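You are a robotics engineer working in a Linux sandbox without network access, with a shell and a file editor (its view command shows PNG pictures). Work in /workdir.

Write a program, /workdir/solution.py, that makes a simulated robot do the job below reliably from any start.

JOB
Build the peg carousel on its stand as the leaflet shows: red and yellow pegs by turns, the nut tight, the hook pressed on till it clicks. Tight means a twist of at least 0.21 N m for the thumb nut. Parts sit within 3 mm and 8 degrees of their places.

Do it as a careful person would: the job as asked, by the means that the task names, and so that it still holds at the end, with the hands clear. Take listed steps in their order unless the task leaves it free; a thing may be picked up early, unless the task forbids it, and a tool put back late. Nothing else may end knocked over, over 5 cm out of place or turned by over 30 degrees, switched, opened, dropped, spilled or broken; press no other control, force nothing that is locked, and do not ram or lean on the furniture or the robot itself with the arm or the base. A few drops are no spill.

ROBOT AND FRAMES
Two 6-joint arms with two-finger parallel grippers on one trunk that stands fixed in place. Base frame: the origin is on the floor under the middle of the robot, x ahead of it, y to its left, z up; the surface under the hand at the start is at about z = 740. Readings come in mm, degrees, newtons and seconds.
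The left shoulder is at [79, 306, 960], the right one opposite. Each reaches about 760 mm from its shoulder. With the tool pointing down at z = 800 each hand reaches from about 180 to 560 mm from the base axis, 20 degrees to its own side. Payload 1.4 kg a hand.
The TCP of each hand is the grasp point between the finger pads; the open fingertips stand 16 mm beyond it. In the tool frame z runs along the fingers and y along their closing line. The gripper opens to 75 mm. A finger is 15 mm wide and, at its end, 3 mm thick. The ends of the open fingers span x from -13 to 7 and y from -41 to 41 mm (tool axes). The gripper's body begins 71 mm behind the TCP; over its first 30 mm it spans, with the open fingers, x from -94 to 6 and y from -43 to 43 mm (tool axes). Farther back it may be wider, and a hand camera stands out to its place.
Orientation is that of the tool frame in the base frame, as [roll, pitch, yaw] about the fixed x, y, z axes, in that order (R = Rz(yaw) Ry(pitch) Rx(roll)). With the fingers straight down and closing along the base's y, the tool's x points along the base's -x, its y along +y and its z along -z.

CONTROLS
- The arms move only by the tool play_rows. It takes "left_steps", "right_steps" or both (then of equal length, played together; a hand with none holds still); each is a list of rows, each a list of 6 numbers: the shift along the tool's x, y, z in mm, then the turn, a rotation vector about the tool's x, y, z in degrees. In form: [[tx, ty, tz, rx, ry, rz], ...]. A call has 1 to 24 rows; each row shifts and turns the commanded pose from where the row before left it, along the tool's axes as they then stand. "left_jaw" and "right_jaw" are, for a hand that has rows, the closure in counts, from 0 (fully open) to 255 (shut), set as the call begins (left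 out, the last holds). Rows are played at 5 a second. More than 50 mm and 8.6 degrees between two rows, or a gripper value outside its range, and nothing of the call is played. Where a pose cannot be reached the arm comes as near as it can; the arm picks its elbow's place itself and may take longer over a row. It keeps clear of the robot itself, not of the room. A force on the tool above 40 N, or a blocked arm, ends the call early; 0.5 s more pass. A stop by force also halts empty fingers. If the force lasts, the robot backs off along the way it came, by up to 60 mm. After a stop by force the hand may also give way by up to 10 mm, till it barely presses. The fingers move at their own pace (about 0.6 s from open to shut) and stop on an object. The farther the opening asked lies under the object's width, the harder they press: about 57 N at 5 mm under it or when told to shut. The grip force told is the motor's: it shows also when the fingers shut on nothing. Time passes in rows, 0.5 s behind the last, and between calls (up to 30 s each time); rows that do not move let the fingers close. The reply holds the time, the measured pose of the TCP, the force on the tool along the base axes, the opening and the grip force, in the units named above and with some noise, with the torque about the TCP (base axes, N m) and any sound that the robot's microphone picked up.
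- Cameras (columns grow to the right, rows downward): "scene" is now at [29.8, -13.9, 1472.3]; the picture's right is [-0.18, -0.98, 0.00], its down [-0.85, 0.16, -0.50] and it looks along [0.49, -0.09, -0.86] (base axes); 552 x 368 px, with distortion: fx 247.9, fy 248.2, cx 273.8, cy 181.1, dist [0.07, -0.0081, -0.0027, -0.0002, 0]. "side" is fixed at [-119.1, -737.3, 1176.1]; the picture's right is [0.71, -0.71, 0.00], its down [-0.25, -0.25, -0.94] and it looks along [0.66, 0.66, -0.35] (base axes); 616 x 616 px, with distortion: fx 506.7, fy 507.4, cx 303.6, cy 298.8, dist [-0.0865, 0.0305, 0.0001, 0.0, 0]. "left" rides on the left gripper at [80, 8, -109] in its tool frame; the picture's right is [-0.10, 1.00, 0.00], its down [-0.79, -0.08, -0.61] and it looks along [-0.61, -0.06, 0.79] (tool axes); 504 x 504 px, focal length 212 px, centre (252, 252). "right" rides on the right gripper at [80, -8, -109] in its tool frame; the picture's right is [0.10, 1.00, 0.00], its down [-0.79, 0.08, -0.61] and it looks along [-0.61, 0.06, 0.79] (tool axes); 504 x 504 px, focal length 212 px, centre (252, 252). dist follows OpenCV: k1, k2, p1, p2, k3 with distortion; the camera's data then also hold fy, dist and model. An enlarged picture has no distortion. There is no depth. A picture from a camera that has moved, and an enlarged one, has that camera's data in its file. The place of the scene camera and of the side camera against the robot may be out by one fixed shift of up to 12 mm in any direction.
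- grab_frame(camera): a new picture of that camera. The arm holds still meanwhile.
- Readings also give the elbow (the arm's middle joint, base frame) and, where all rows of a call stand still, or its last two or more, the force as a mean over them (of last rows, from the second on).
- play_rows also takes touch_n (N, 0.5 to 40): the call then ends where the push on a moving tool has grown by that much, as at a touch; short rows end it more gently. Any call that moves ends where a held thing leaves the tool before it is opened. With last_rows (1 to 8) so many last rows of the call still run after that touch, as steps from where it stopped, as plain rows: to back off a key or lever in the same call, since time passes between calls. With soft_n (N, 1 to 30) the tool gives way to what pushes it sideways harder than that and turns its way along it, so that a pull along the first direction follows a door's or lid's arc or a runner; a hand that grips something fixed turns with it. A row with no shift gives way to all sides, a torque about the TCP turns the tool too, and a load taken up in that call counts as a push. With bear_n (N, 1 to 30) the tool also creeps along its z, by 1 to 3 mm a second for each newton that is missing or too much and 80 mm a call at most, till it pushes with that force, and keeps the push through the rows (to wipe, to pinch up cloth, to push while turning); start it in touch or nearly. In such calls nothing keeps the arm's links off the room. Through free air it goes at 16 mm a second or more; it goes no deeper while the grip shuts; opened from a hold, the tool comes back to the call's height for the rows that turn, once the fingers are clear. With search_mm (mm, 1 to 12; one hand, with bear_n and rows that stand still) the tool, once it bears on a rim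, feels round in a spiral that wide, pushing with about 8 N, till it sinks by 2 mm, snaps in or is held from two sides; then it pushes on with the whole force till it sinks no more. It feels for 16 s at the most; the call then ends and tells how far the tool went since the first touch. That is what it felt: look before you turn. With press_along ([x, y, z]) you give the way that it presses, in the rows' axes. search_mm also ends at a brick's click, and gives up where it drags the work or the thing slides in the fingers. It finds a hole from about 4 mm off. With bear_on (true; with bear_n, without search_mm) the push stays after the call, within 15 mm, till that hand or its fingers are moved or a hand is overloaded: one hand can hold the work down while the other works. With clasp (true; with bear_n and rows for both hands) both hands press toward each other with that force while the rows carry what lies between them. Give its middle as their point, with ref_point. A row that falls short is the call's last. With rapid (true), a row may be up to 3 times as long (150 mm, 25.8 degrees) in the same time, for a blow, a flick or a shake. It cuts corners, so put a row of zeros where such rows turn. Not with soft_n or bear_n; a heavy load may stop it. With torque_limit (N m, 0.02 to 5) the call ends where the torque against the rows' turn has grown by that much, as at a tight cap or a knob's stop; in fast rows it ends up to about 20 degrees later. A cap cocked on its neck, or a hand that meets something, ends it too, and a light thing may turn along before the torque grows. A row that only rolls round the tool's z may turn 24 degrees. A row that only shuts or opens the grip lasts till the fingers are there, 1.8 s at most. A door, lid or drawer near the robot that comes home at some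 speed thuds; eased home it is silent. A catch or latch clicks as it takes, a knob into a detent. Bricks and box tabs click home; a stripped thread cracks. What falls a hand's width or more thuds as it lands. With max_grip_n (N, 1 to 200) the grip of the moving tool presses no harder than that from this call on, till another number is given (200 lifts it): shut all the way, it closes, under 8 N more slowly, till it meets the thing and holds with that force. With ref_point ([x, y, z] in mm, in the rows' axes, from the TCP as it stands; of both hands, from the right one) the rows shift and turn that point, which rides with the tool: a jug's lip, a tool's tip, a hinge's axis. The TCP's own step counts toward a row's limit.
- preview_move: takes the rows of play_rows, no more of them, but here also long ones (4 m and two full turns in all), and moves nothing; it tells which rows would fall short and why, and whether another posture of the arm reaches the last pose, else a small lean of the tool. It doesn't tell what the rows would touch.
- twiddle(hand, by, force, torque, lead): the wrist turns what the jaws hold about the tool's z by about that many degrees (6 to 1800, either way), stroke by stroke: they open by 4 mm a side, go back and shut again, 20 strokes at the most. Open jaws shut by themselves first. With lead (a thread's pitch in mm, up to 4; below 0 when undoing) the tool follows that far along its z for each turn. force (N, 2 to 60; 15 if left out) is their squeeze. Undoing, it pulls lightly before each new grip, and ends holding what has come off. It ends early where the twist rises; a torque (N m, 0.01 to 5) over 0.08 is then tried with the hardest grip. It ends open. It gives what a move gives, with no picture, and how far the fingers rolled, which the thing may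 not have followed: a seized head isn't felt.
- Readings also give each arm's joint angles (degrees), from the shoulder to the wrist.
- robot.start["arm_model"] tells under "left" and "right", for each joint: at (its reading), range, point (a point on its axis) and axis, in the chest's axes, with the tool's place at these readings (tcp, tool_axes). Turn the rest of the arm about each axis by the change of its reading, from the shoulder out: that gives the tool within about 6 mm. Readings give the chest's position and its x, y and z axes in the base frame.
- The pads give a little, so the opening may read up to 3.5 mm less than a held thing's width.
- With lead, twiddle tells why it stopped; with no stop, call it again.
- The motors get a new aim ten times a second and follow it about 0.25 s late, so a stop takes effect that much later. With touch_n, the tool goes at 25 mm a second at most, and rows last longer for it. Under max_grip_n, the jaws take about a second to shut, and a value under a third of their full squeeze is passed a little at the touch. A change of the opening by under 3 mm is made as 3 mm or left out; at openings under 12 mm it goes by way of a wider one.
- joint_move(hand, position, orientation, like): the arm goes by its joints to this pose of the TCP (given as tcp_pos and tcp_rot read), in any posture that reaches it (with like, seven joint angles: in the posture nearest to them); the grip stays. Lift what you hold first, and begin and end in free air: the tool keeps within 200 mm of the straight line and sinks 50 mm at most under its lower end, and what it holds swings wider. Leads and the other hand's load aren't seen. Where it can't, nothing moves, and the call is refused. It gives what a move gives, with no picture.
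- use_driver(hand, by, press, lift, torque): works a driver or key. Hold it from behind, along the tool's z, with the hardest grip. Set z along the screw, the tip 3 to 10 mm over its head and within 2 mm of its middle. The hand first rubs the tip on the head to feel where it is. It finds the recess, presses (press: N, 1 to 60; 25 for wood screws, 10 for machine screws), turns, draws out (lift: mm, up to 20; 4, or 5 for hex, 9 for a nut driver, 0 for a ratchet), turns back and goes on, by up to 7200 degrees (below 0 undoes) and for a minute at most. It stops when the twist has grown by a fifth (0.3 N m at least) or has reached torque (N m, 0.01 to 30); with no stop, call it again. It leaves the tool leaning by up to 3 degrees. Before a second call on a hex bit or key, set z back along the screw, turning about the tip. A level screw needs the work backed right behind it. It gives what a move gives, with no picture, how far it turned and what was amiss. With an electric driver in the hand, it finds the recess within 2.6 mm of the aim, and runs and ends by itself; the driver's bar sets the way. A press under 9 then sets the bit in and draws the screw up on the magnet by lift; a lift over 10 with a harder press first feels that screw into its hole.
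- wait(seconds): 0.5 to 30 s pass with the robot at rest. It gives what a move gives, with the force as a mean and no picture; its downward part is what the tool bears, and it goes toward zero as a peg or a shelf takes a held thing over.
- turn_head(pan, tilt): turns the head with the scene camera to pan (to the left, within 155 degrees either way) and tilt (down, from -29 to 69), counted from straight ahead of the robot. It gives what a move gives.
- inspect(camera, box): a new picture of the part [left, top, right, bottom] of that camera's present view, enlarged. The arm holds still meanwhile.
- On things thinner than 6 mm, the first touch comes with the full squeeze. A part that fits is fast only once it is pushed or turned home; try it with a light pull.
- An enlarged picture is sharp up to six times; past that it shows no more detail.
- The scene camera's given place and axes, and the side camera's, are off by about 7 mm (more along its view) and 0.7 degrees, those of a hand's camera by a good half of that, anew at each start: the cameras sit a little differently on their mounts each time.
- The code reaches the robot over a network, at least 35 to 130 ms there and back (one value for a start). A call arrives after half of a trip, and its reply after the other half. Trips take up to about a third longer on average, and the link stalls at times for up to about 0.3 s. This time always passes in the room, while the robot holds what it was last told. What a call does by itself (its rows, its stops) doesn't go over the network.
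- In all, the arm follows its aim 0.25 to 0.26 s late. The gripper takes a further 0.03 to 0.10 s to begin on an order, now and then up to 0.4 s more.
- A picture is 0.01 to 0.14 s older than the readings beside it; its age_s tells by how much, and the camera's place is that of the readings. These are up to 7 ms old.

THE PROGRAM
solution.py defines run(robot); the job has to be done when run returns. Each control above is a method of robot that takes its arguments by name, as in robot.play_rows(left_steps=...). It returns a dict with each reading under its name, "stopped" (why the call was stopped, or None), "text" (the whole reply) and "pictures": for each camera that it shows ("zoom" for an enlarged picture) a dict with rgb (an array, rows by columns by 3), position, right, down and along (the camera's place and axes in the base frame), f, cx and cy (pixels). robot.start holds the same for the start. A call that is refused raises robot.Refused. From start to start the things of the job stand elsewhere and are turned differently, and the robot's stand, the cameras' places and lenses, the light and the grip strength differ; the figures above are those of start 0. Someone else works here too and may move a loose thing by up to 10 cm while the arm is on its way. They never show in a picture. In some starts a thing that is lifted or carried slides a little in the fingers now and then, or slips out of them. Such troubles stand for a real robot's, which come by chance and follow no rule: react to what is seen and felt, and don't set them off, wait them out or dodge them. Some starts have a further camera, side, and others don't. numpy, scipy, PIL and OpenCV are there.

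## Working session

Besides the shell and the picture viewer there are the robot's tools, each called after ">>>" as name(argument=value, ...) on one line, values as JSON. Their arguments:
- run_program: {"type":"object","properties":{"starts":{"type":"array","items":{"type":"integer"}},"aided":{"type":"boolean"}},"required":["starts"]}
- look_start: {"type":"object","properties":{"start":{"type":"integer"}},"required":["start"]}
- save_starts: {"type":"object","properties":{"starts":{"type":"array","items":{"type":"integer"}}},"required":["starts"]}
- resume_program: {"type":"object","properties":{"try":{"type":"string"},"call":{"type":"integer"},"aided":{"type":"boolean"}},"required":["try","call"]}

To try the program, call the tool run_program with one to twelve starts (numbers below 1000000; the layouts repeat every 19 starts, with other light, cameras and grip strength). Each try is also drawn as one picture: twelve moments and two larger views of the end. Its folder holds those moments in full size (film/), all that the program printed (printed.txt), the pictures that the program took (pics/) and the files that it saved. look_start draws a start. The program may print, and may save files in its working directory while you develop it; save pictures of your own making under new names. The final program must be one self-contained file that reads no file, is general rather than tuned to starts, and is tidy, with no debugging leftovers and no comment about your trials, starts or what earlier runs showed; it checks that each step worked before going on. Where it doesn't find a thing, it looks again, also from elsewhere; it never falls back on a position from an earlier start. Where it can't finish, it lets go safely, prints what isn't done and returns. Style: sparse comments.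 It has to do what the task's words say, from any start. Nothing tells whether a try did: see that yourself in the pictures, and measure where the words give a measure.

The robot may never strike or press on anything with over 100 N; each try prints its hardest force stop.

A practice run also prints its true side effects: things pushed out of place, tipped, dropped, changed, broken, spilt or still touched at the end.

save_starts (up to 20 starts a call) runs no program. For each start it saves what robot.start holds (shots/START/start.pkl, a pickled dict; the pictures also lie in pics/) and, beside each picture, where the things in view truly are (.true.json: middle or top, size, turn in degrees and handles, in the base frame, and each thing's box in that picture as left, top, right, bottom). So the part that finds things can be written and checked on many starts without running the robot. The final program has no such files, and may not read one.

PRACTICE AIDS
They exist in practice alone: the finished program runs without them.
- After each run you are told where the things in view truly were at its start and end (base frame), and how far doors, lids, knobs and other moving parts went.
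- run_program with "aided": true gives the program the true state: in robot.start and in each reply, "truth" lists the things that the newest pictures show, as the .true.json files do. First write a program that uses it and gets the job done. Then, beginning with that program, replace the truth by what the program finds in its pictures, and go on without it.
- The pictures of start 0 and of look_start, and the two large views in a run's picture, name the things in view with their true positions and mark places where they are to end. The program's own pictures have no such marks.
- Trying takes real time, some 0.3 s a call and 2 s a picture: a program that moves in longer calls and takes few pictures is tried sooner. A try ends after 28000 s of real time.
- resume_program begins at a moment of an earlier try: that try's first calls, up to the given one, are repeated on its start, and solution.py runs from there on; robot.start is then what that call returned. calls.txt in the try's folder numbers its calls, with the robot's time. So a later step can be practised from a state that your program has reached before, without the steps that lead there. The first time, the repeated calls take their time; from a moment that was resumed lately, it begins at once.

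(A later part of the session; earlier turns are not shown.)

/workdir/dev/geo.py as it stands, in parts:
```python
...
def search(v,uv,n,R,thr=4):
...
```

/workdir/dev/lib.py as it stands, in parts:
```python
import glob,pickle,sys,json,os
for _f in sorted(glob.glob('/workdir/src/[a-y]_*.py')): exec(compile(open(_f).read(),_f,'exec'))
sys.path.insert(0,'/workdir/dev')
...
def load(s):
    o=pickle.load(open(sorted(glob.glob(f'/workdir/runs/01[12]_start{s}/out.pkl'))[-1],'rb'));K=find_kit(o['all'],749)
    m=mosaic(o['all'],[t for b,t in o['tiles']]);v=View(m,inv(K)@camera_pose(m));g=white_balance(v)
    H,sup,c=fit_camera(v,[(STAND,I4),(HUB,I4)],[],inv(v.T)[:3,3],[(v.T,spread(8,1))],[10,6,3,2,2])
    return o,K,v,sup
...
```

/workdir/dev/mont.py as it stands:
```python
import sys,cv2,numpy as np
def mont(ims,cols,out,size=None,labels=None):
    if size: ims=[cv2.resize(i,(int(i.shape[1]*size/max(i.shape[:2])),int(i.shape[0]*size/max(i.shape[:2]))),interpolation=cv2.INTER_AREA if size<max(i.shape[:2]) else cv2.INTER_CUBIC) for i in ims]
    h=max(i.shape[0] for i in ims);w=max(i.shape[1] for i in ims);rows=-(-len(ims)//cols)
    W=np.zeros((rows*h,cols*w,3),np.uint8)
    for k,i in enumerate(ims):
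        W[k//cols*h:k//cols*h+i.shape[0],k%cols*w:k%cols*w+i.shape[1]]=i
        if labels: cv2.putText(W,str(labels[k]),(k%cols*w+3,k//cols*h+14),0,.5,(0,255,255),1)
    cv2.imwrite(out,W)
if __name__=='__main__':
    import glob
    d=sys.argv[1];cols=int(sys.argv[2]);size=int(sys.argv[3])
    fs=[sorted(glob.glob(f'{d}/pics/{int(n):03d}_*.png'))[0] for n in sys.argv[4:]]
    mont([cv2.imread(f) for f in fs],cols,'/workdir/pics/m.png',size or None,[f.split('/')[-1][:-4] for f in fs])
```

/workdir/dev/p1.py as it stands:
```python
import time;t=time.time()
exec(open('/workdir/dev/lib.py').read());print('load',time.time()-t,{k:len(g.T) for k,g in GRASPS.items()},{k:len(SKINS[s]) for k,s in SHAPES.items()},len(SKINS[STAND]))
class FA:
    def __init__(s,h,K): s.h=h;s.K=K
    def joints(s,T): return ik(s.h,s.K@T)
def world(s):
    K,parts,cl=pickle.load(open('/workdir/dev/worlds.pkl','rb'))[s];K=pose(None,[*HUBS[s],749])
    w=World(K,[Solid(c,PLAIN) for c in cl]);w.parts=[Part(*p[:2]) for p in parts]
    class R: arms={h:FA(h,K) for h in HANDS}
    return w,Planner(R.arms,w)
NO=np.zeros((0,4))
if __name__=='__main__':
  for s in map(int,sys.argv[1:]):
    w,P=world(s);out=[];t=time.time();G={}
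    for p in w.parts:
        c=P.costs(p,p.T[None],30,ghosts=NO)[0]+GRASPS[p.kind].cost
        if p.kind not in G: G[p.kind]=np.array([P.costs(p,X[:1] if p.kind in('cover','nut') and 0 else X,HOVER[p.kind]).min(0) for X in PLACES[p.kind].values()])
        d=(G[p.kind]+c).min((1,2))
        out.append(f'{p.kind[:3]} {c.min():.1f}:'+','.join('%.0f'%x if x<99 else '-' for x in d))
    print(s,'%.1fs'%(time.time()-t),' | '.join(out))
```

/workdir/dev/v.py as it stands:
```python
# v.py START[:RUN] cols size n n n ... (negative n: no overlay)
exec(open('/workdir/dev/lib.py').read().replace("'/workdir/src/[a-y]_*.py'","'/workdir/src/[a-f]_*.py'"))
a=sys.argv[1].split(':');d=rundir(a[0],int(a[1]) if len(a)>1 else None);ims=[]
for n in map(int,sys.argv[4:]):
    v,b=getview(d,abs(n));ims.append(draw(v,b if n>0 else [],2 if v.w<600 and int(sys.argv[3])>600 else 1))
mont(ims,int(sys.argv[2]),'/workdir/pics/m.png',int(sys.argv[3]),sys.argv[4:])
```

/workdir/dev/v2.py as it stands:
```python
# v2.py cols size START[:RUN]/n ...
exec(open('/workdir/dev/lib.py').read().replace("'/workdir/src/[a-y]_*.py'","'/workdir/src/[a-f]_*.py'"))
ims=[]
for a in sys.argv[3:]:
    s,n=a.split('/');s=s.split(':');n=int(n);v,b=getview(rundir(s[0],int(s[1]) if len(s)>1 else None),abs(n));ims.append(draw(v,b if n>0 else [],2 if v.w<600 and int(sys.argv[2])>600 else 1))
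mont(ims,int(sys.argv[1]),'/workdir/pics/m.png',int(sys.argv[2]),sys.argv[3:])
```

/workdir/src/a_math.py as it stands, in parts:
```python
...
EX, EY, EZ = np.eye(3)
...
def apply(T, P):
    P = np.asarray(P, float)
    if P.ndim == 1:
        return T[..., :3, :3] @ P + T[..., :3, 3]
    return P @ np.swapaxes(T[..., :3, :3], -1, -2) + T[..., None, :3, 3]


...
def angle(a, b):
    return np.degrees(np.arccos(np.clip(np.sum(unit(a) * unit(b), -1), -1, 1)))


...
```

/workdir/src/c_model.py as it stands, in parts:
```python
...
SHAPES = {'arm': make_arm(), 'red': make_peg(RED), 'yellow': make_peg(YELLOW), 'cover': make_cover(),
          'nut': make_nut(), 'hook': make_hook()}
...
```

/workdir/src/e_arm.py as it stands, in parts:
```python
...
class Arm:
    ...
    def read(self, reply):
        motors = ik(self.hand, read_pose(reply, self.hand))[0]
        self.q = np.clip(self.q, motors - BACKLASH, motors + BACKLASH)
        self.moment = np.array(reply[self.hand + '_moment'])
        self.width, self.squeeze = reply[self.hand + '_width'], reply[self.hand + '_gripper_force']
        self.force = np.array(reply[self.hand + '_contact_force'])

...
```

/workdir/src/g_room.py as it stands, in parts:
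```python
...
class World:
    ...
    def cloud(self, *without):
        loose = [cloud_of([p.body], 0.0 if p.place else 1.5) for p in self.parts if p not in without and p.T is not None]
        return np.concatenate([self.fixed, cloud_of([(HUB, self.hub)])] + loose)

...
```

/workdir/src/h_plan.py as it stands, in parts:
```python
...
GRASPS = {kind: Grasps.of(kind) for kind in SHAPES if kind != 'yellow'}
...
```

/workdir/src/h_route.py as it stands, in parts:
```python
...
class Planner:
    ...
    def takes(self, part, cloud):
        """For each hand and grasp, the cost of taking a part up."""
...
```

```bash
cd /workdir; show(){ echo "=== $1"; sed -n "$2p" runs/022_start$1/out.txt | grep -v "STATE" | cut -c1-175; }; show 2 96,125; show 0 178,190; show 9 340,356
```

```text
=== 2
166 256s plan arm [-23. 262.  14.]  left fit 2.6 cpu 2.3 
166 256s travel right 32 0.0 [-95. -10. 105.  80.   0.   0.] 
169 270s travel left 35 0.0 [11. 49. 76. 52. 44. 91.] 
172 279s look left sup 0.70 n 479 tries 0 doubt 4 [ 0.34  0.18 -0.14  0.06  0.12  0.1 ]  [v042]
173 279s examine arm mean 0.81 sup 0.81 [-1.61  2.22  0.11 -1.28 -0.38 -1.03]  [v043]
178 285s refit arm [0.68 0.01] [ 0.03 -0.07  0.33 -0.05 -0.08 -0.09]  [v044]
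179 286s grip width 11.2 of 12.0 [ 0.05 -0.56 -0.65 -0.02 -0.06  0.01] 
181 288s held arm ['0.91'] [ 0.26 -0.16 -0.26 -0.1  -0.17 -0.11]  [v045]
181 288s plan arm held  left fit 2.0 cpu 0.3 
181 288s travel left 17 0.0 [-31.  65.  45.  24.   1.   2.] 
183 292s look left sup 0.78 n 506 tries 0 doubt 4 [-1.31 -0.98 -1.46 -0.11  0.2  -0.29]  [v046]
184 292s held arm ['0.49'] [-3.09  0.61 -3.17  0.85 10.56  0.69]  [v047]
184 292s hub [ 0.29  0.45  0.02 -0.01  0.    0.19] [0.8  0.25] 
195 303s !! play_rows stopped in row 1 (left hand): the arm was blocked (hand on something outside); the commanded pose is now the measured one [] 
196 306s enter ('arm', 330) left inf [ 6.43 -3.32 10.42 -1.45 -2.66  0.04] [ 6.   -3.75 21.02 -1.1  -1.74 -0.08] [-7.4  4.3  4.7] 
198 308s look left sup 0.48 n 284 tries 4 doubt 4 [0. 0. 0. 0. 0. 0.]  [v048]
199 308s held arm ['0.46'] [-3.09 -0.02 -0.4  -0.52 11.33 -0.25]  [v049]
199 308s hub [-0.27 -0.18  0.   -0.    0.    0.26] [0.31 0.02] 
200 311s !! play_rows stopped in row 5 (left hand): the arm was blocked (hand on something outside); the commanded pose is now the measured one [] 
201 312s !! play_rows stopped in row 2 (left hand): the arm was blocked (hand on something outside); the commanded pose is now the measured one [] 
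202 318s !! play_rows stopped in row 24 (left hand): the arm was blocked (hand on something outside); the commanded pose is now the measured one [] 
202 318s enter ('arm', 330) left inf [ 0.13 -1.36 37.22  0.08  0.92  0.08] [-1.81 -0.27 48.8   0.48  1.6  -0.03] [ 0.4 -0.6  2.1] 
204 319s look left sup 0.52 n 279 tries 4 doubt 5 [-0.78  0.29 -2.54  0.13  0.41 -0.24]  [v050]
205 319s held arm ['0.48'] [ 4.02 -0.25  1.64 -0.51  1.62 -0.25]  [v051]
205 319s hub [ 0.25  0.37  0.01 -0.   -0.   -0.15] [0.56 0.05] 
206 323s !! play_rows stopped in row 8 (left hand): the arm was blocked (hand on something outside); the commanded pose is now the measured one [] 
207 324s !! play_rows stopped in row 2 (left hand): the arm was blocked (hand on something outside); the commanded pose is now the measured one [] 
208 330s !! play_rows stopped in row 24 (left hand): the arm was blocked (hand on something outside); the commanded pose is now the measured one [] 
208 330s enter ('arm', 330) left inf [-0.53 -3.14 36.06 -0.41  1.1  -0.12] [-1.64 -2.44 48.21 -0.19  1.52 -0.06] [ 1.5 -1.5  1.3] 
210 331s look left sup 0.47 n 272 tries 4 doubt 3 [0. 0. 0. 0. 0. 0.]  [v052]
=== 0
260 428s plan arm [ 84. 145.   7.]  left stop 5.0 cpu 0.6 
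260 428s plan arm [141. 294.  10.]  left stop 5.0 cpu 0.8 
261 439s travel left 37 0.0 [-5. 71. 36. 73. 45. 87.] 
264 447s look left sup 0.72 n 538 tries 1 doubt 5 [-2.04  0.75 -4.95  0.37  0.17 -0.65]  [v064]
265 447s examine arm mean 0.45 sup 0.51 [ 2.46 -4.68 -0.26  4.77  0.96  0.44]  [v065]
269 453s refit arm [0.32 0.  ] [ 0.84  0.08  0.16 -0.26 -0.38 -0.07]  [v066]
270 455s plan arm [  4. 261.  15.]  left take 4.7 cpu 1.1 
270 455s plan arm [ 84. 145.   7.]  left take 5.0 cpu 0.6 
270 455s plan arm [141. 294.  10.]  left stop 5.0 cpu 0.7 
271 460s travel left 14 -1.5 [-24.  44.  86.  30. -14.  73.] 
272 464s !! play_rows stopped in row 15 (left hand): the arm was blocked (hand on something outside); the commanded pose is now the measured one [] 
272 464s TROUBLE stopped in row 15 (left hand): the arm was blocked (hand on something outside); the commanded pose is now the measured one 
=== 9
373 758s travel left 4 -6.5 [-15.  23. 116.   3.   3.   2.] 
375 760s look left sup 0.84 n 700 tries 0 doubt 4 [-0.98 -0.09 -1.23 -0.    0.22 -0.17]  [v116]
376 760s examine arm mean 0.84 sup 0.87 [-1.68  0.24 -4.57 -1.39 -4.14 -0.06]  [v117]
382 766s refit arm [0.78 0.01] [-0.24 -0.12 -1.37  0.17  0.06 -0.01]  [v118]
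383 768s grip width 11.3 of 12.0 [-0.37  0.09  1.58 -0.09  0.16  0.03] 
385 770s held arm ['0.91'] [ 0.19 -0.65 -0.31 -0.55 -0.29 -0.02]  [v119]
385 770s plan arm held  left fit 1.3 cpu 0.0 
385 770s travel left 33 1.0 [-31.  63.  46.  23.   1.  -2.] 
388 779s look left sup 0.69 n 468 tries 1 doubt 4 [-0.17 -0.22 -4.79  0.42  0.49 -0.21]  [v120]
389 779s held arm ['0.44'] [ 3.15 -1.98 -1.71 -2.1  -2.1  -2.29]  [v121]
389 779s hub [ 0.62 -0.05  0.    0.   -0.   -0.06] [0.67 0.22] 
401 790s !! play_rows stopped in row 5 (left hand): the arm was blocked; the commanded pose is now the measured one [] 
401 790s enter ('arm', 330) left 4.4 [-1.54  0.99 -2.36  0.34  0.53  0.01] [ 1.6  -0.83  6.47 -0.29 -0.55  0.01] [-2.4  0.9  0.5] 
402 792s down [ 4.32 -2.42  5.93 -0.68 -1.21  0.  ] [-1.9  0.1  3.8] 
405 795s look left sup 0.69 n 703 tries 1 doubt 3 [-0.87 -0.02 -2.75  0.28  0.39 -0.09]  [v122]
406 795s sits ('arm', 330) [ 0.26  0.32  0.19  0.2  -0.51 -0.75] [0.18 0.04] 
406 795s TROUBLE a arm does not sit 
```

```bash
cd /workdir; export OMP_NUM_THREADS=1; python3 dev/v2.py 4 480 2:22/46 2:22/47 2:22/48 2:22/49 9:22/120 9:22/121 0:22/64 0:22/65 && cp pics/m.png pics/m1.png; ls runs/022_start2/film
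```

```text
00_0s.png
01_63s.png
02_104s.png
03_163s.png
04_267s.png
05_374s.png
06_590s.png
07_769s.png
08_957s.png
09_1176s.png
10_1380s.png
11_1624s.png
```

View /workdir/pics/m1.png

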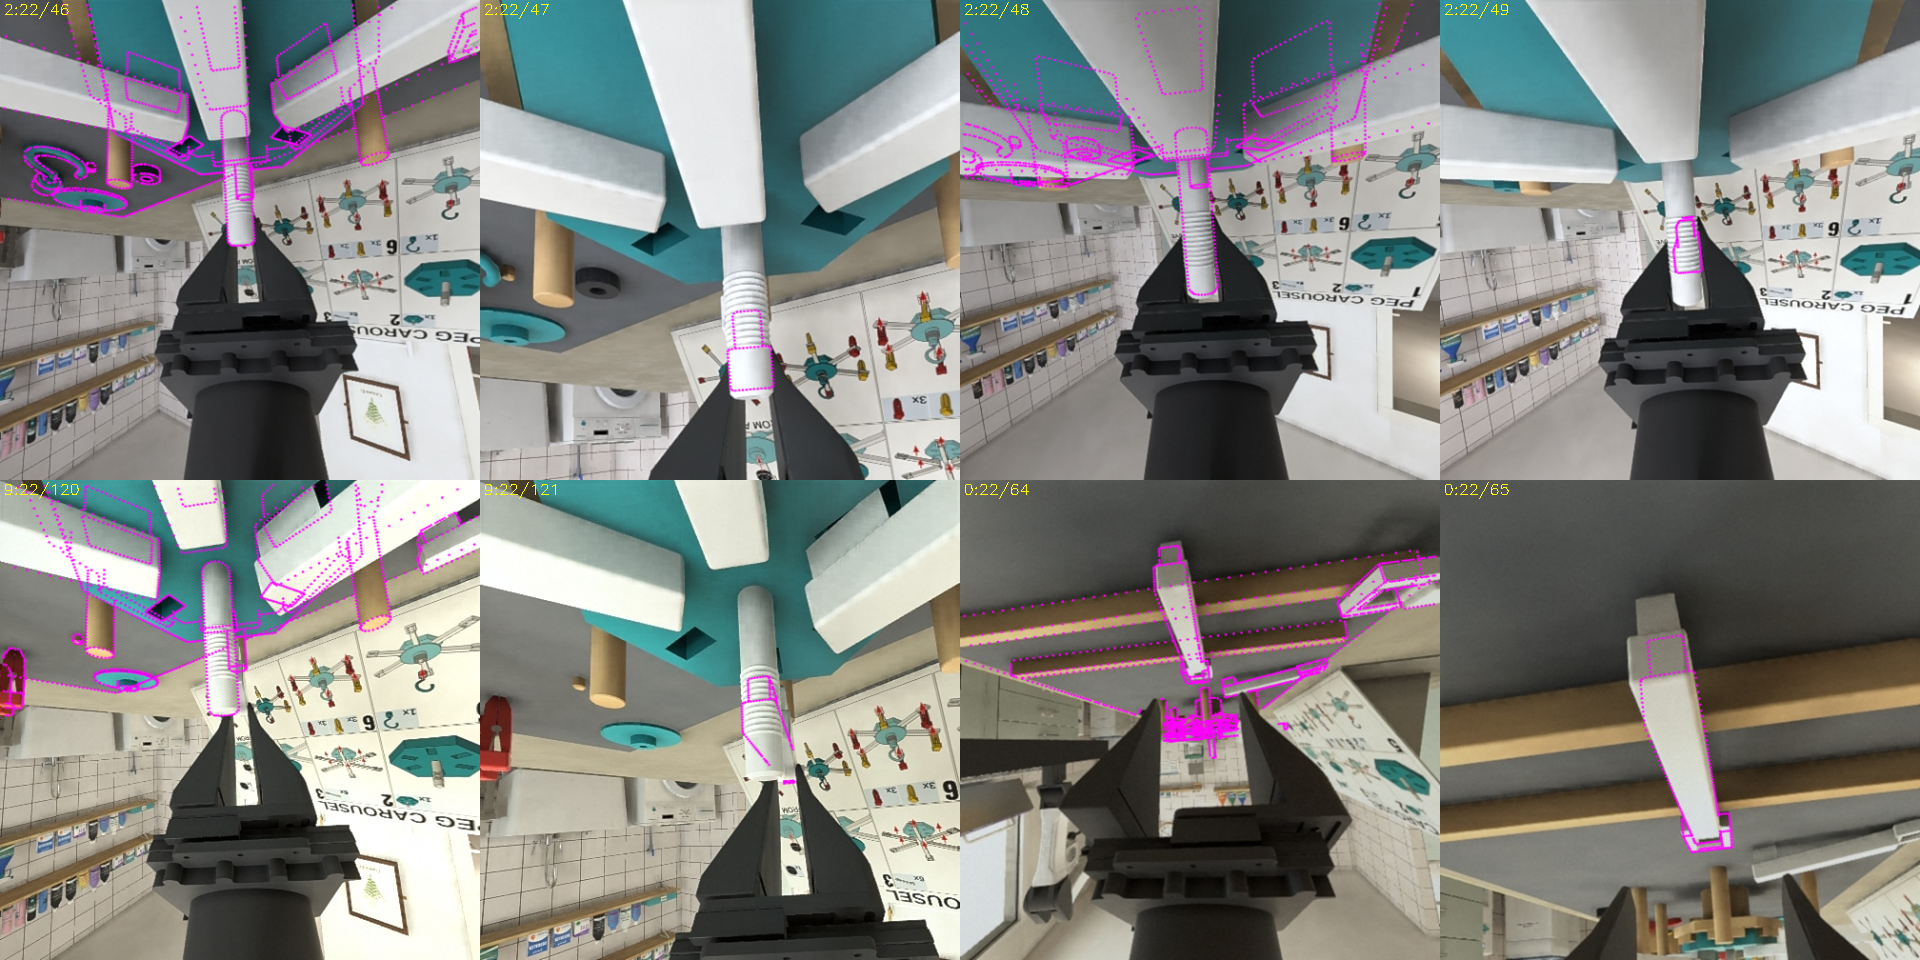

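View /workdir/runs/022_start2/film.png

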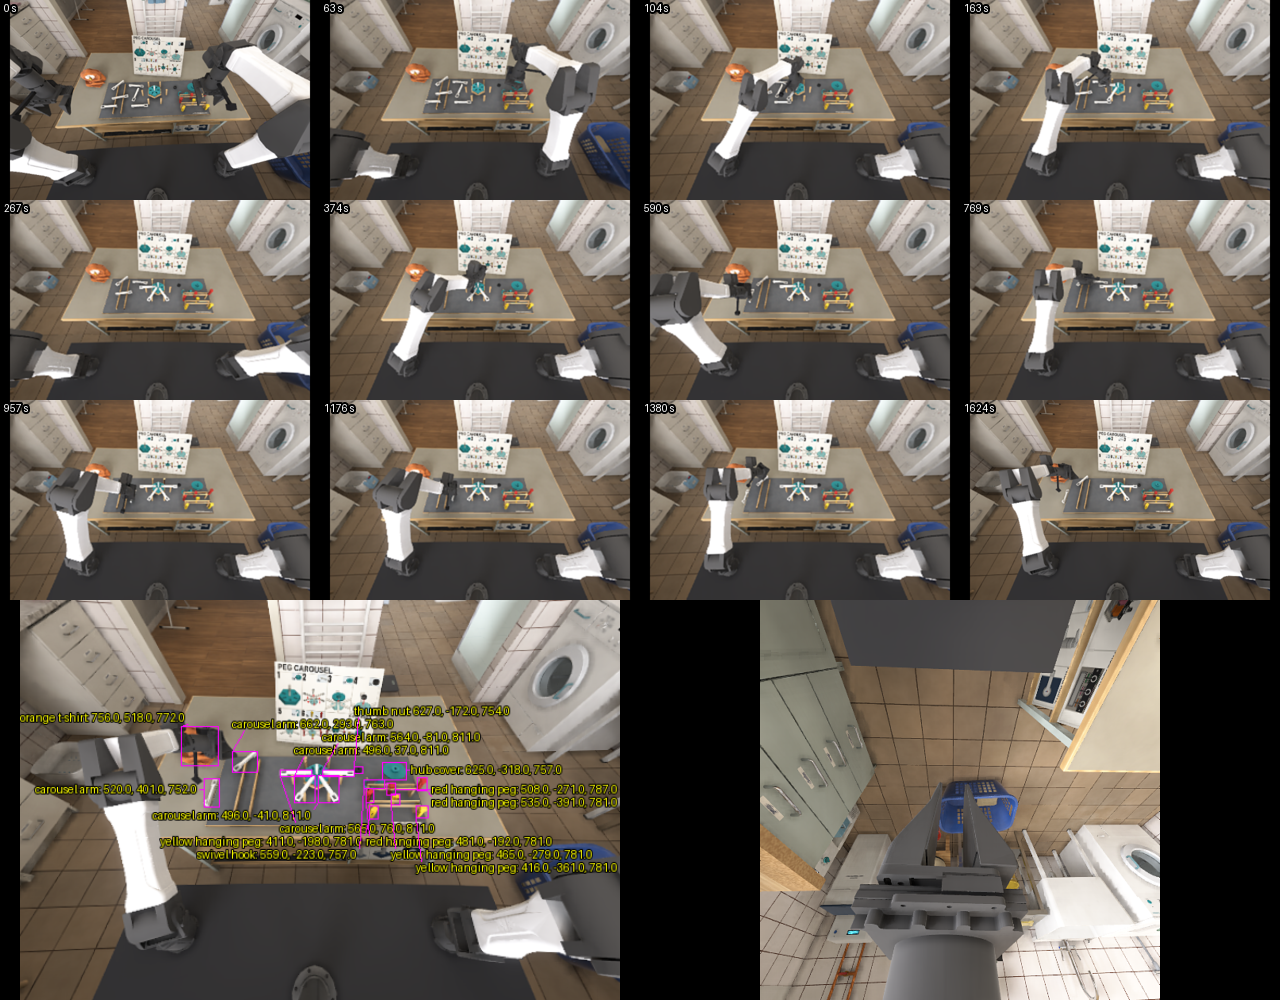

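```bash
cd /workdir; export OMP_NUM_THREADS=1; sed -n 56,72p runs/022_start17/out.txt | cut -c1-200; grep survey runs/022_start17/out.txt | head -2; python3 dev/v.py 17:22 1 1500 1 && echo ok
```

```text
97 153s plan arm [-44. 266.  15.]  left fit 0.2 cpu 1.1 
98 159s travel left 25 -8.0 [ 45.  40.  86.  56.   3. -45.] 
101 165s look left sup 0.83 n 271 tries 0 doubt 5 [ 0.24  0.26  0.63 -0.01 -0.09 -0.02]  [v024]
102 165s examine arm mean 0.96 sup 0.89 [-2.65  0.12 -1.13  0.21  2.25 -0.02]  [v025]
109 173s refit arm [0.87 0.01] [-0.16 -0.03  0.82 -0.32  0.65  0.03]  [v026]
110 174s grip width 11.5 of 12.0 [-0.21 -0.68 -1.24  0.28 -0.57  0.15] 
112 176s held arm ['0.87'] [ 0.25  0.06 -0.96 -0.66  1.21  0.08]  [v027]
112 176s plan arm held  left fit 0.0 cpu 0.0 
112 176s travel left 16 -0.5 [ -9.  22. 111.  48.   3. -40.] 
114 180s look left sup 0.69 n 608 tries 0 doubt 4 [ 0.91  1.22 -0.34  0.4  -0.04 -0.05]  [v028]
115 180s held arm ['0.90'] [ 0.08 -0.03  0.81 -0.15 -1.25  0.03]  [v029]
115 180s hub [-0.3  -0.62 -0.   -0.   -0.    0.22] [0.63 0.48] 
122 188s enter ('arm', 210) left 0.9 [0.31 0.11 0.15 0.06 0.04 0.13] [-0.26 -0.05  1.42  0.01  0.34 -0.03] [-1.6  0.6  2.1] 
123 188s !! play_rows None ['heard: thud'] 
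123 188s down [ 0.18 -0.16 -1.95 -0.02  0.2  -0.03] [ 3.7 -0.6  3.8] 
126 192s look left sup 0.88 n 896 tries 0 doubt 3 [ 1.18  0.02 -0.68 -0.06 -0.17  0.  ]  [v030]
127 192s sits ('arm', 210) [-0.31  0.1  -0.22  2.2   0.5   0.16] [0.89 0.01] 
17 9s survey [('cover', [262.0, -250.0, -1.0]), ('hook', [18.0, -106.0, 8.0]), ('red', [-0.0, -299.0, 32.0]), ('red', [-79.0, -224.0, 12.0]), ('red', [-55.0, -320.0, 38.0]), ('yellow', [-146.0, -355.0, 37.0]), ('yellow', [-150.0, -181.0, 32.0]), ('yellow', [-168.0, -273.0, 32.0]), ('nut', [84.0, -142.0, 5.0]), ('arm', [-136.0, 267.0, 15.0]), ('arm', [-44.0, 266.0, 15.0]), ('arm', [72.0, 162.0, 7.0]), ('arm', [36.0, 371.0, 7.0]), ('arm', [114.0, 267.0, 5.0]), ('arm', [-44.0, 137.0, 7.0])]  [v001]
394 548s survey [('hook', [18.0, -106.0, 8.0]), ('red', [-0.0, -299.0, 32.0]), ('red', [-80.0, -224.0, 12.0]), ('red', [-55.0, -320.0, 38.0]), ('yellow', [-150.0, -181.0, 32.0]), ('yellow', [-168.0, -273.0, 32.0])]  [v082]
ok
```

View /workdir/pics/m.png

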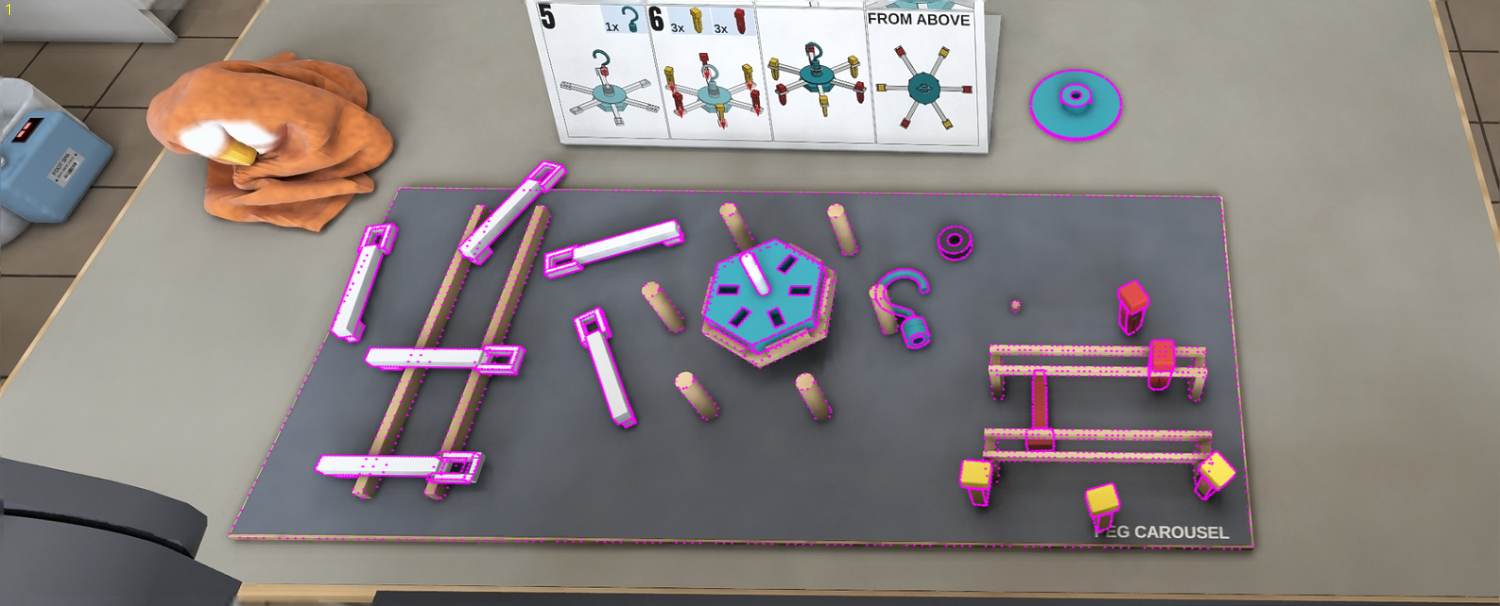

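```bash
cd /workdir; export OMP_NUM_THREADS=1; cat dev/s3.py; cat dev/p4.py; ls *.pkl dev/*.pkl 2>/dev/null
```

```text
exec(open('/workdir/dev/lib.py').read())
if __name__=='__main__':
  ims=[];W={}
  for s in map(int,sys.argv[1:] or range(19)):
    t=time.time();o,K,v,sol,parts=survey(s);t=time.time()-t
    tr={}
    for x in (o['truth'] or [])+o['start']['truth']:
        if x['name'] in NAMES and all(np.linalg.norm(np.array(x['centre'])-y)>3 for y in tr.get(NAMES[x['name']],[])): tr.setdefault(NAMES[x['name']],[]).append(np.array(x['centre']))
    off=np.array([*HUBS[s],749.]);bad=[];E=[]
    for p in parts:
        d=min((p.centre+off-c for c in tr.get(p.kind,[off*9])),key=np.linalg.norm);E.append(np.linalg.norm(d))
        if E[-1]>3.5 or p.seen[0]<.45 or p.seen[1]<.6: bad.append(f'{p.kind}{p.centre[:2].round()} d{d.round(0)} m{p.seen[0]:.2f} s{p.seen[1]:.2f}')
    print(s,len(parts),'%.1fs med %.1f'%(t,np.median(E)),'|'.join(bad))
    W[s]=(K,[(p.kind,p.T) for p in parts],[x.points for x in sol])
    uv=v.pixel(block((-215,260),(-420,430),(0,40)));lo=np.maximum(uv.min(0),0).astype(int);hi=uv.max(0).astype(int)
    v.rgb=np.clip(v.rgb,0,255).astype(np.uint8)
    cv2.imwrite(f'pics/det{s}.png',draw(v,[p.body for p in parts],2)[lo[1]*2:hi[1]*2,lo[0]*2:hi[0]*2])
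  if len(W)==19: pickle.dump(W,open('dev/worlds.pkl','wb'))
# offline: whole-job plans
exec(open('/workdir/dev/p1.py').read().split("if __name__")[0])
class Ar:
    def __init__(s,h): s.hand=h;s.held=None
class Sim(Builder):
    def __init__(s,n): s.world,s.planner=world(n);s.arms={h:Ar(h) for h in HANDS};s.log=[]
    def pick(s,part,leg):
        a=s.arms[leg.hand];G=GRASPS[part.kind];a.grip,a.width,a.grade=G.T[leg.g],G.width[leg.g]-1.5,G.grade[leg.g]
        s.log.append(f' |{part.kind[:3]}{leg.hand[0].upper()}{leg.cost:.1f}'+'?'*int(a.grade==ROUGH))
        if a.grade==ROUGH: a.grip,a.grade=squared(a.grip)[int(abs(a.grip[2,1])>.707)];a.width=11
        a.held=part;part.T=None;part.moves+=1;return True
    def hand_over(s,a,leg):
        b=s.arms[OTHER[a.hand]];G=GRASPS[a.held.kind];g=leg.detail;b.grip,b.width,b.grade=G.T[g],G.width[g]-1.5,G.grade[g];b.held,a.held=a.held,None;s.log.append('P');return b
    def put_down(s,a,T): p=a.held;p.T=p.lay=T;a.held=None;s.log.append('S')
    def fit(s,a,place,seat,drop): p=a.held;p.T=s.seat(place,seat);p.place=place;a.held=None;s.log.append('F%d'%(place[1]//30) if p.kind in PEGS else 'F')
    def tighten(s,p):
        p.fast=True
    def survey(s): pass
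    def slide(s,p,h,T,d): p.T=p.lay=shifted(p.T,d);p.moves+=1;s.log.append(f' |DRAG{p.kind}')
if __name__=='__main__':
  for n in map(int,sys.argv[1:] or range(19)):
    s=Sim(n);t=time.time()
    try:
        for _ in range(34):
            if not s.advance(): break
    except Trouble as e: s.log.append(' TROUBLE %s'%e)
    print(n,'%.0fs'%(time.time()-t),''.join(s.log),flush=True)
dev/g1.pkl
dev/g3.pkl
dev/loc_006_start0.pkl
dev/loc_006_start1.pkl
dev/loc_006_start4.pkl
dev/worlds.pkl
```

```bash
cd /workdir; export OMP_NUM_THREADS=1; cat dev/p1.py; python3 - <<'E'
exec(open('/workdir/dev/lib.py').read().replace("'/workdir/src/[a-y]_*.py'","'/workdir/src/[a-f]_*.py'"))
W=pickle.load(open('dev/worlds.pkl','rb'))
for s in range(19):
    print(s,' '.join('%s(%d,%d,%d t%d)'%(k[0],*apply(T,SHAPES[k].centre),angle(T[:3,2],EZ)) for k,T in W[s][1] if k in('red','yellow')))
E
```

```text
import time;t=time.time()
exec(open('/workdir/dev/lib.py').read());print('load',time.time()-t,{k:len(g.T) for k,g in GRASPS.items()},{k:len(SKINS[s]) for k,s in SHAPES.items()},len(SKINS[STAND]))
class FA:
    def __init__(s,h,K): s.h=h;s.K=K
    def joints(s,T): return ik(s.h,s.K@T)
def world(s):
    K,parts,cl=pickle.load(open('/workdir/dev/worlds.pkl','rb'))[s];K=pose(None,[*HUBS[s],749])
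    w=World(K,[Solid(c,PLAIN) for c in cl]);w.parts=[Part(*p[:2]) for p in parts]
    class R: arms={h:FA(h,K) for h in HANDS}
    return w,Planner(R.arms,w)
NO=np.zeros((0,4))
if __name__=='__main__':
  for s in map(int,sys.argv[1:]):
    w,P=world(s);out=[];t=time.time();G={}
    for p in w.parts:
        c=P.costs(p,p.T[None],30,ghosts=NO)[0]+GRASPS[p.kind].cost
        if p.kind not in G: G[p.kind]=np.array([P.costs(p,X[:1] if p.kind in('cover','nut') and 0 else X,HOVER[p.kind]).min(0) for X in PLACES[p.kind].values()])
        d=(G[p.kind]+c).min((1,2))
        out.append(f'{p.kind[:3]} {c.min():.1f}:'+','.join('%.0f'%x if x<99 else '-' for x in d))
    print(s,'%.1fs'%(time.time()-t),' | '.join(out))Traceback (most recent call last):
  File "<stdin>", line 4, in <module>
  File "<stdin>", line 4, in <genexpr>
ValueError: too many values to unpack (expected 2)
```

```bash
cd /workdir; export OMP_NUM_THREADS=1; python3 - <<'E'
exec(open('/workdir/dev/lib.py').read().replace("'/workdir/src/[a-y]_*.py'","'/workdir/src/[a-f]_*.py'"))
W=pickle.load(open('dev/worlds.pkl','rb'))
for s in range(19):
    print(s,' '.join('%s(%d,%d,%d t%d)'%(k[0],*apply(T,SHAPES[k].centre),angle(T[:3,2],EZ)) for k,T,*_ in W[s][1] if k in('red','yellow')))
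import re
for s in (0,1,2,3,5,9,11,14,15,17):
    L=[l for l in open(f'runs/022_start{s}/out.txt') if ' survey ' in l]
    P=[(l.split()[1],[(k[0],[int(x) for x in c]) for k,c in eval(l[l.index('['):l.rindex('[v')]) if k in('red','yellow')]) for l in L]
    out=[]
    for (t0,a),(t1,b) in zip(P,P[1:]):
        gone=[x for x in a if all(np.linalg.norm(np.subtract(x[1],y[1]))>8 for y in b)];new=[x for x in b if all(np.linalg.norm(np.subtract(x[1],y[1]))>8 for y in a)]
        if gone or new: out.append(f'{t0}-{t1} {gone}->{new}')
    print('run',s,P[-1][0],out[:4])
E
```

```text
0 r(-75,-189,36 t3) r(-22,-370,32 t0) r(-54,-270,37 t1) y(-127,-380,31 t0) y(-144,-313,37 t4) y(-124,-220,37 t0)
1 r(3,-332,31 t1) r(-5,-251,32 t0) r(-30,-163,32 t0) y(-152,-312,32 t0) y(-150,-274,32 t0) y(-71,-138,32 t0)
2 r(-28,-388,31 t0) r(-82,-190,32 t0) r(-54,-270,37 t0) y(-147,-358,32 t0) y(-152,-195,32 t0) y(-98,-276,31 t0)
3 r(-7,-360,31 t2) r(-74,-168,32 t0) r(-11,-278,32 t0) y(-142,-191,36 t3) y(-123,-366,32 t0) y(-124,-270,37 t0)
4 r(-16,-197,32 t0) r(-54,-320,37 t0) r(-54,-270,37 t0) y(-140,-383,31 t0) y(-124,-270,37 t0) y(-108,-234,37 t2)
5 r(-81,-337,32 t0) r(-63,-150,32 t0) r(-16,-256,32 t0) y(-104,-146,32 t0) y(-171,-334,32 t0) y(-180,-263,31 t0)
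6 r(-35,-105,32 t0) r(-54,-320,37 t0) r(-54,-270,37 t0) y(-100,-136,32 t0) y(-124,-320,37 t0) y(-124,-270,37 t0)
7 r(16,-295,32 t0) r(3,-128,32 t0) r(-54,-320,37 t0) y(-95,-178,32 t0) y(-124,-270,37 t0) y(-124,-320,37 t0)
8 r(-87,-377,31 t0) r(-88,-206,32 t1) r(-28,-279,11 t95) y(-129,-174,32 t0) y(-124,-320,37 t0) y(-124,-270,37 t0)
9 r(-74,-189,37 t0) r(-12,-282,31 t0) r(-15,-343,32 t0) y(-155,-371,32 t0) y(-182,-285,32 t0) y(-94,-237,32 t0)
10 r(-85,-138,31 t0) r(-82,-283,32 t0) r(-91,-332,32 t0) y(-160,-344,32 t0) y(-132,-156,32 t0) y(-124,-258,37 t0)
11 r(0,-130,32 t0) r(-54,-320,37 t0) r(-18,-283,32 t1) y(-127,-272,11 t95) y(-140,-123,32 t0) y(-124,-320,37 t0)
12 r(-57,-170,32 t0) r(-34,-362,31 t0) r(-100,-267,32 t0) y(-169,-277,32 t0) y(-132,-154,32 t0) y(-126,-367,31 t0)
13 r(-55,-220,37 t0) r(-31,-255,32 t0) r(-44,-307,13 t96) y(-177,-283,32 t0) y(-81,-315,32 t0) y(-144,-174,31 t0)
14 r(-56,-112,32 t1) r(-54,-320,37 t1) r(-24,-269,31 t0) y(-183,-272,8 t98) y(-96,-308,31 t0) y(-100,-205,32 t0)
15 r(-4,-297,31 t0) r(-43,-166,32 t1) r(-54,-320,37 t0) y(-145,-176,32 t0) y(-174,-250,32 t0) y(-89,-357,32 t0)
16 r(-6,-353,32 t1) r(-71,-149,32 t0) r(-23,-264,32 t0) y(-168,-246,32 t0) y(-124,-320,37 t0) y(-102,-230,32 t0)
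17 r(0,-298,32 t0) r(-54,-320,37 t0) r(-79,-224,11 t95) y(-145,-355,36 t2) y(-150,-181,32 t0) y(-168,-272,32 t0)
18 r(-70,-388,31 t1) r(-75,-273,32 t0) r(-54,-220,37 t0) y(-151,-345,32 t0) y(-113,-165,32 t0) y(-124,-270,37 t0)
run 0 822s ["9s-270s [('r', [-76, -190, 37]), ('y', [-146, -313, 37])]->[('r', [-108, -167, 14]), ('y', [-157, -317, 14])]", "729s-752s [('r', [-108, -167, 14])]->[('r', [-117, -167, 14])]"]
run 1 1500s []
run 2 1588s []
run 3 1276s ["206s-662s [('y', [-144, -191, 36])]->[]"]
run 5 466s []
run 9 1256s ["598s-687s [('r', [-74, -190, 39])]->[('r', [-103, -176, 12])]"]
run 11 820s ["9s-475s [('r', [1, -130, 32])]->[('r', [-163, 38, 32])]"]
run 14 1592s ["797s-1007s [('y', [-188, -267, 8])]->[]", "1007s-1147s []->[('y', [-208, -254, 4])]", "1147s-1347s [('y', [-208, -254, 4])]->[]"]
run 15 517s []
run 17 1167s ["9s-548s [('y', [-146, -355, 37])]->[]"]
```

```bash
cd /workdir; show(){ echo "=== $1"; sed -n "$2p" runs/022_start$1/out.txt | grep -v "STATE" | cut -c1-175; }; show 9 372,388; show 17 278,296; show 14 244,259;  show 14 408,421; grep -h " held " runs/022_start*/out.txt | grep -v plan | python3 -c "
import sys,re,numpy as np
R=[]
for l in sys.stdin:
    m=re.search(r\"held (\w+) \[(.*?)\] \[(.*?)\]\",l); s=max(float(x.strip(\" '\")) for x in m.group(2).split(',')); v=np.array(m.group(3).split(),float); R.append((s,*v))
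R=np.array(R);g=R[R[:,0]>.78];print(len(R),len(g));print(g[(np.abs(g[:,1:4]).max(1)>2)|(np.abs(g[:,4:]).max(1)>3)].round(1))"
```

```text
=== 9
420 820s replan 9.7 3.3 0.3010780056974567 [ 0.  0. 30.] 
420 820s plan arm [ 12. 383.   8.]  left take 4.7 cpu 1.2 
420 820s plan arm [110. 133.   7.]  left take 5.3 cpu 0.1 
420 820s plan arm [132. -49.   6.]  left take inf cpu 0.0 
420 820s travel left 7 0.0 [ 14.  37.  94.  19.   1. -50.] 
422 826s look left sup 0.17 n 174 tries 4 doubt 4 [0. 0. 0. 0. 0. 0.]  [v126]
423 826s examine arm mean 0.88 sup 0.83 [ 0.94  2.29 -2.44 -3.15 -0.64 -0.33]  [v127]
427 832s refit arm [0.66 0.03] [-0.65 -0.44 -2.31  0.05 -0.02  0.05]  [v128]
428 833s grip width 11.3 of 16.2 [ 2.02  0.99  3.38 -0.29 -0.3  -0.07] 
430 835s held arm ['0.69', '0.77'] [ 1.53  3.82  0.99 16.96  0.6  -5.32]  [v129]
430 835s plan arm held  left pass 4.6 cpu 0.6 
430 835s travel left 43 -0.5 [-38.  29. 134. -51.  42.  93.] 
431 839s !! play_rows stopped in row 12 (left hand): the held thing left the tool; the commanded pose is now the measured one [] 
431 839s TROUBLE stopped in row 12 (left hand): the held thing left the tool; the commanded pose is now the measured one 
431 839s travel left 25 0.0 [ 95. -10. 105.  80.   0.   0.] 
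=== 17
565 753s twist 50.0 0.25 [-7.1  -7.05 -0.01 -2.23  1.51  0.99] 27.2 
566 754s twist 46.5 0.28 [-7.85 -7.11  0.05 -2.1   1.71  0.99] 27.2 
567 755s twist 43.0 0.35 [-8.69 -7.16 -0.1  -1.95  1.67  1.09] 27.2 
569 758s plan hook [  18. -106.    8.]  left pass 4.7 cpu 0.9 
569 758s travel left 29 -1.5 [-22.  44.  78.  56.   9.  71.] 
572 766s look left sup 0.49 n 695 tries 4 doubt 4 [0. 0. 0. 0. 0. 0.]  [v099]
573 766s examine hook mean 0.71 sup 0.95 [ 0.45 -1.58  1.34 -1.69  0.72  0.54]  [v100]
584 778s grip width 7.6 of 7.6 [-12.73 -19.06   0.85  -3.46   1.15  -1.96] 
586 780s held hook ['0.28'] [-8.53 -0.15  4.23  3.04 20.97  0.09]  [v101]
586 780s plan hook held  left stop 4.1 cpu 1.1 
586 780s travel left 41 11.5 [ 46.  43.  88.  32.  -5. -37.] 
586 780s TROUBLE no free way 
587 786s plan hook held aside left stop 4.1 cpu 0.3 
587 786s travel left 40 1.5 [ 46.  43.  88.  32.  -5. -37.] 
589 798s !! play_rows stopped in row 17 (left hand): the held thing left the tool; the commanded pose is now the measured one [] 
589 798s TROUBLE stopped in row 17 (left hand): the held thing left the tool; the commanded pose is now the measured one 
=== 14
388 629s plan arm [153. 225.   8.]  left take 6.0 cpu 0.0 
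388 629s travel left 40 0.0 [-19.  59.  67.  18.  -5.  80.] 
391 644s look left sup 0.82 n 209 tries 1 doubt 4 [-0.53 -1.34 -1.95 -0.67  0.41 -0.6 ]  [v093]
392 644s examine arm mean 0.75 sup 0.53 [ 1.18  0.19 -0.98  1.37 -1.76  0.15]  [v094]
398 652s refit arm [0.46 0.01] [ 0.19  0.03 -0.63 -0.06 -0.61  0.11]  [v095]
399 653s grip width 6.3 of 16.2 [ 1.07 -0.05  3.92  0.09 -0.02 -0.16] 
401 657s held arm ['0.40', '0.43'] [ -1.44  -9.68   2.6  -37.77  -1.72  -6.11]  [v096]
401 657s plan arm held  left pass 7.1 cpu 0.6 
401 657s travel left 39 6.0 [-10.  35. 101.  35.  40. -83.] 
404 668s look left sup 0.75 n 1140 tries 0 doubt 4 [ 1.27  2.15 -0.99  0.76 -0.04  0.12]  [v097]
404 668s held arm ['0.55'] [ 0.3  -0.01  0.09  0.48 -0.33  0.19]  [v098]
405 670s travel right 32 0.0 [ 22.  34. 103.   5. -50.  40.] 
408 678s look right sup 0.78 n 695 tries 0 doubt 4 [ 0.84 -0.82  0.24 -0.44 -0.09 -0.07]  [v099]
409 678s offer 0.27 [-2.49  2.99 -1.31  2.45 -0.52 -3.45]  [v100]
410 680s TROUBLE a hand does not see what the other offers 
=== 14
728 1097s down [ 0.59 -0.16 -0.09 -0.23 -0.42 -0.06] [-0.2  0.1  5.6] 
731 1100s look left sup 0.78 n 1094 tries 0 doubt 3 [-0.97  0.09 -0.62  0.03  0.12 -0.18]  [v160]
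732 1100s sits ('arm', 150) [ 0.35  0.13  0.61  1.27 -0.41  0.04] [0.83 0.09] 
732 1100s plan arm [-64.  86.  10.]  left take 5.6 cpu 1.2 
733 1104s travel left 20 -8.0 [-22.  39.  94.  28.   6. -83.] 
735 1109s look left sup 0.75 n 925 tries 0 doubt 4 [-1.11  1.04 -0.19  0.47 -0.04 -0.07]  [v161]
736 1109s examine arm mean 0.64 sup 0.82 [ 0.88  0.45  1.31 -1.93  0.93 -1.21]  [v162]
745 1119s refit arm [0.63 0.01] [ 0.25 -0.47  0.41  0.77 -0.44  0.34]  [v163]
746 1120s grip width 10.3 of 16.2 [-1.32  1.11 -1.   -0.91  0.57 -0.6 ] 
748 1122s held arm ['0.32', '0.58'] [-0.09  4.51  0.82 18.41 -1.83  1.59]  [v164]
748 1122s plan arm held  left pass 7.5 cpu 0.5 
748 1122s travel left 26 14.7 [-11.  43.  88.  48.  40. -72.] 
748 1122s TROUBLE no free way Traceback (most recent call last):
  File "<string>", line 5, in <module>
    m=re.search(r"held (\w+) \[(.*?)\] \[(.*?)\]",l); s=max(float(x.strip(" '")) for x in m.group(2).split(',')); v=np.array(m.group(3).split(),float); R.append((s,*v))
                                                                                          ^^^^^^^
AttributeError: 'NoneType' object has no attribute 'group'
```

```bash
cd /workdir; export OMP_NUM_THREADS=1; cat > dev/p6.py <<'E'
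exec(open('/workdir/dev/p1.py').read().split("if __name__")[0])
for s in range(19):
    w,P=world(s);out=[]
    for p in w.parts:
        if p.kind!='arm': continue
        G=GRASPS['arm'];c=P.takes(p,w.cloud(p));others=[q for q in w.parts if q.kind=='arm']
        c2=P.takes(p,w.cloud(*others))
        b=[c2[:,G.grade==g].min() for g in range(3)]
        if b[0]>2.5:
            B=apply(w.kit,p.centre);d=B[:2]-[60,300];rel=(np.degrees(np.arctan2(p.T[1,0],p.T[0,0])-np.arctan2(d[1],d[0]))+90)%180-90
            out.append('(%d,%d,%d) r%d rel%d up%.1f pitch%d sure %.1f int %.1f rough %.1f'%(*p.centre,np.hypot(*d),rel,p.T[2,2],np.degrees(np.arcsin(p.T[2,0])),*b))
    print(s,'\n   '.join(out))
E
python3 dev/p6.py
```

```text
load 4.143738269805908 {'arm': 9994, 'red': 1969, 'cover': 2565, 'nut': 4992, 'hook': 4932, 'yellow': 1969} {'arm': 586, 'red': 464, 'yellow': 464, 'cover': 978, 'nut': 247, 'hook': 739} 5303
0 
1 (-3,363,7) r447 rel84 up-0.1 pitch0 sure inf int 0.6 rough 3.1
   (121,268,13) r586 rel72 up1.0 pitch2 sure inf int inf rough 2.0
2 (91,150,6) r609 rel-77 up1.0 pitch-6 sure inf int inf rough 1.4
3 (159,320,5) r609 rel-72 up1.0 pitch-4 sure inf int inf rough 2.1
4 (94,111,6) r562 rel77 up1.0 pitch-6 sure inf int inf rough 1.3
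5 
6 (103,124,6) r567 rel-74 up1.0 pitch-5 sure inf int inf rough 1.3
   (159,345,5) r616 rel51 up0.0 pitch-2 sure inf int 2.1 rough 2.6
7 (67,132,6) r530 rel-88 up1.0 pitch-6 sure inf int inf rough 1.3
   (19,280,7) r470 rel-5 up1.0 pitch-3 sure inf int inf rough 1.5
8 (128,131,6) r638 rel-61 up1.0 pitch-6 sure inf int inf rough 1.7
9 (109,132,7) r632 rel-79 up1.0 pitch-7 sure inf int inf rough 1.8
   (15,372,7) r520 rel52 up-0.1 pitch0 sure inf int 1.1 rough 3.0
10 
11 
12 (158,283,4) r658 rel70 up1.0 pitch-11 sure inf int inf rough 2.5
13 (132,184,6) r582 rel-86 up1.0 pitch-6 sure inf int inf rough 1.5
14 (47,265,15) r553 rel-80 up1.0 pitch-1 sure inf int inf rough 1.5
   (150,227,8) r662 rel83 up-0.1 pitch-6 sure inf int inf rough 2.9
15 (121,299,8) r591 rel-62 up-0.1 pitch4 sure inf int inf rough inf
16 (109,319,13) r610 rel85 up1.0 pitch1 sure inf int inf rough 2.1
17 
18 (185,345,0) r635 rel-84 up0.0 pitch1 sure inf int inf rough 4.6
   (68,221,8) r534 rel16 up0.0 pitch2 sure inf int 2.0 rough 3.4
```

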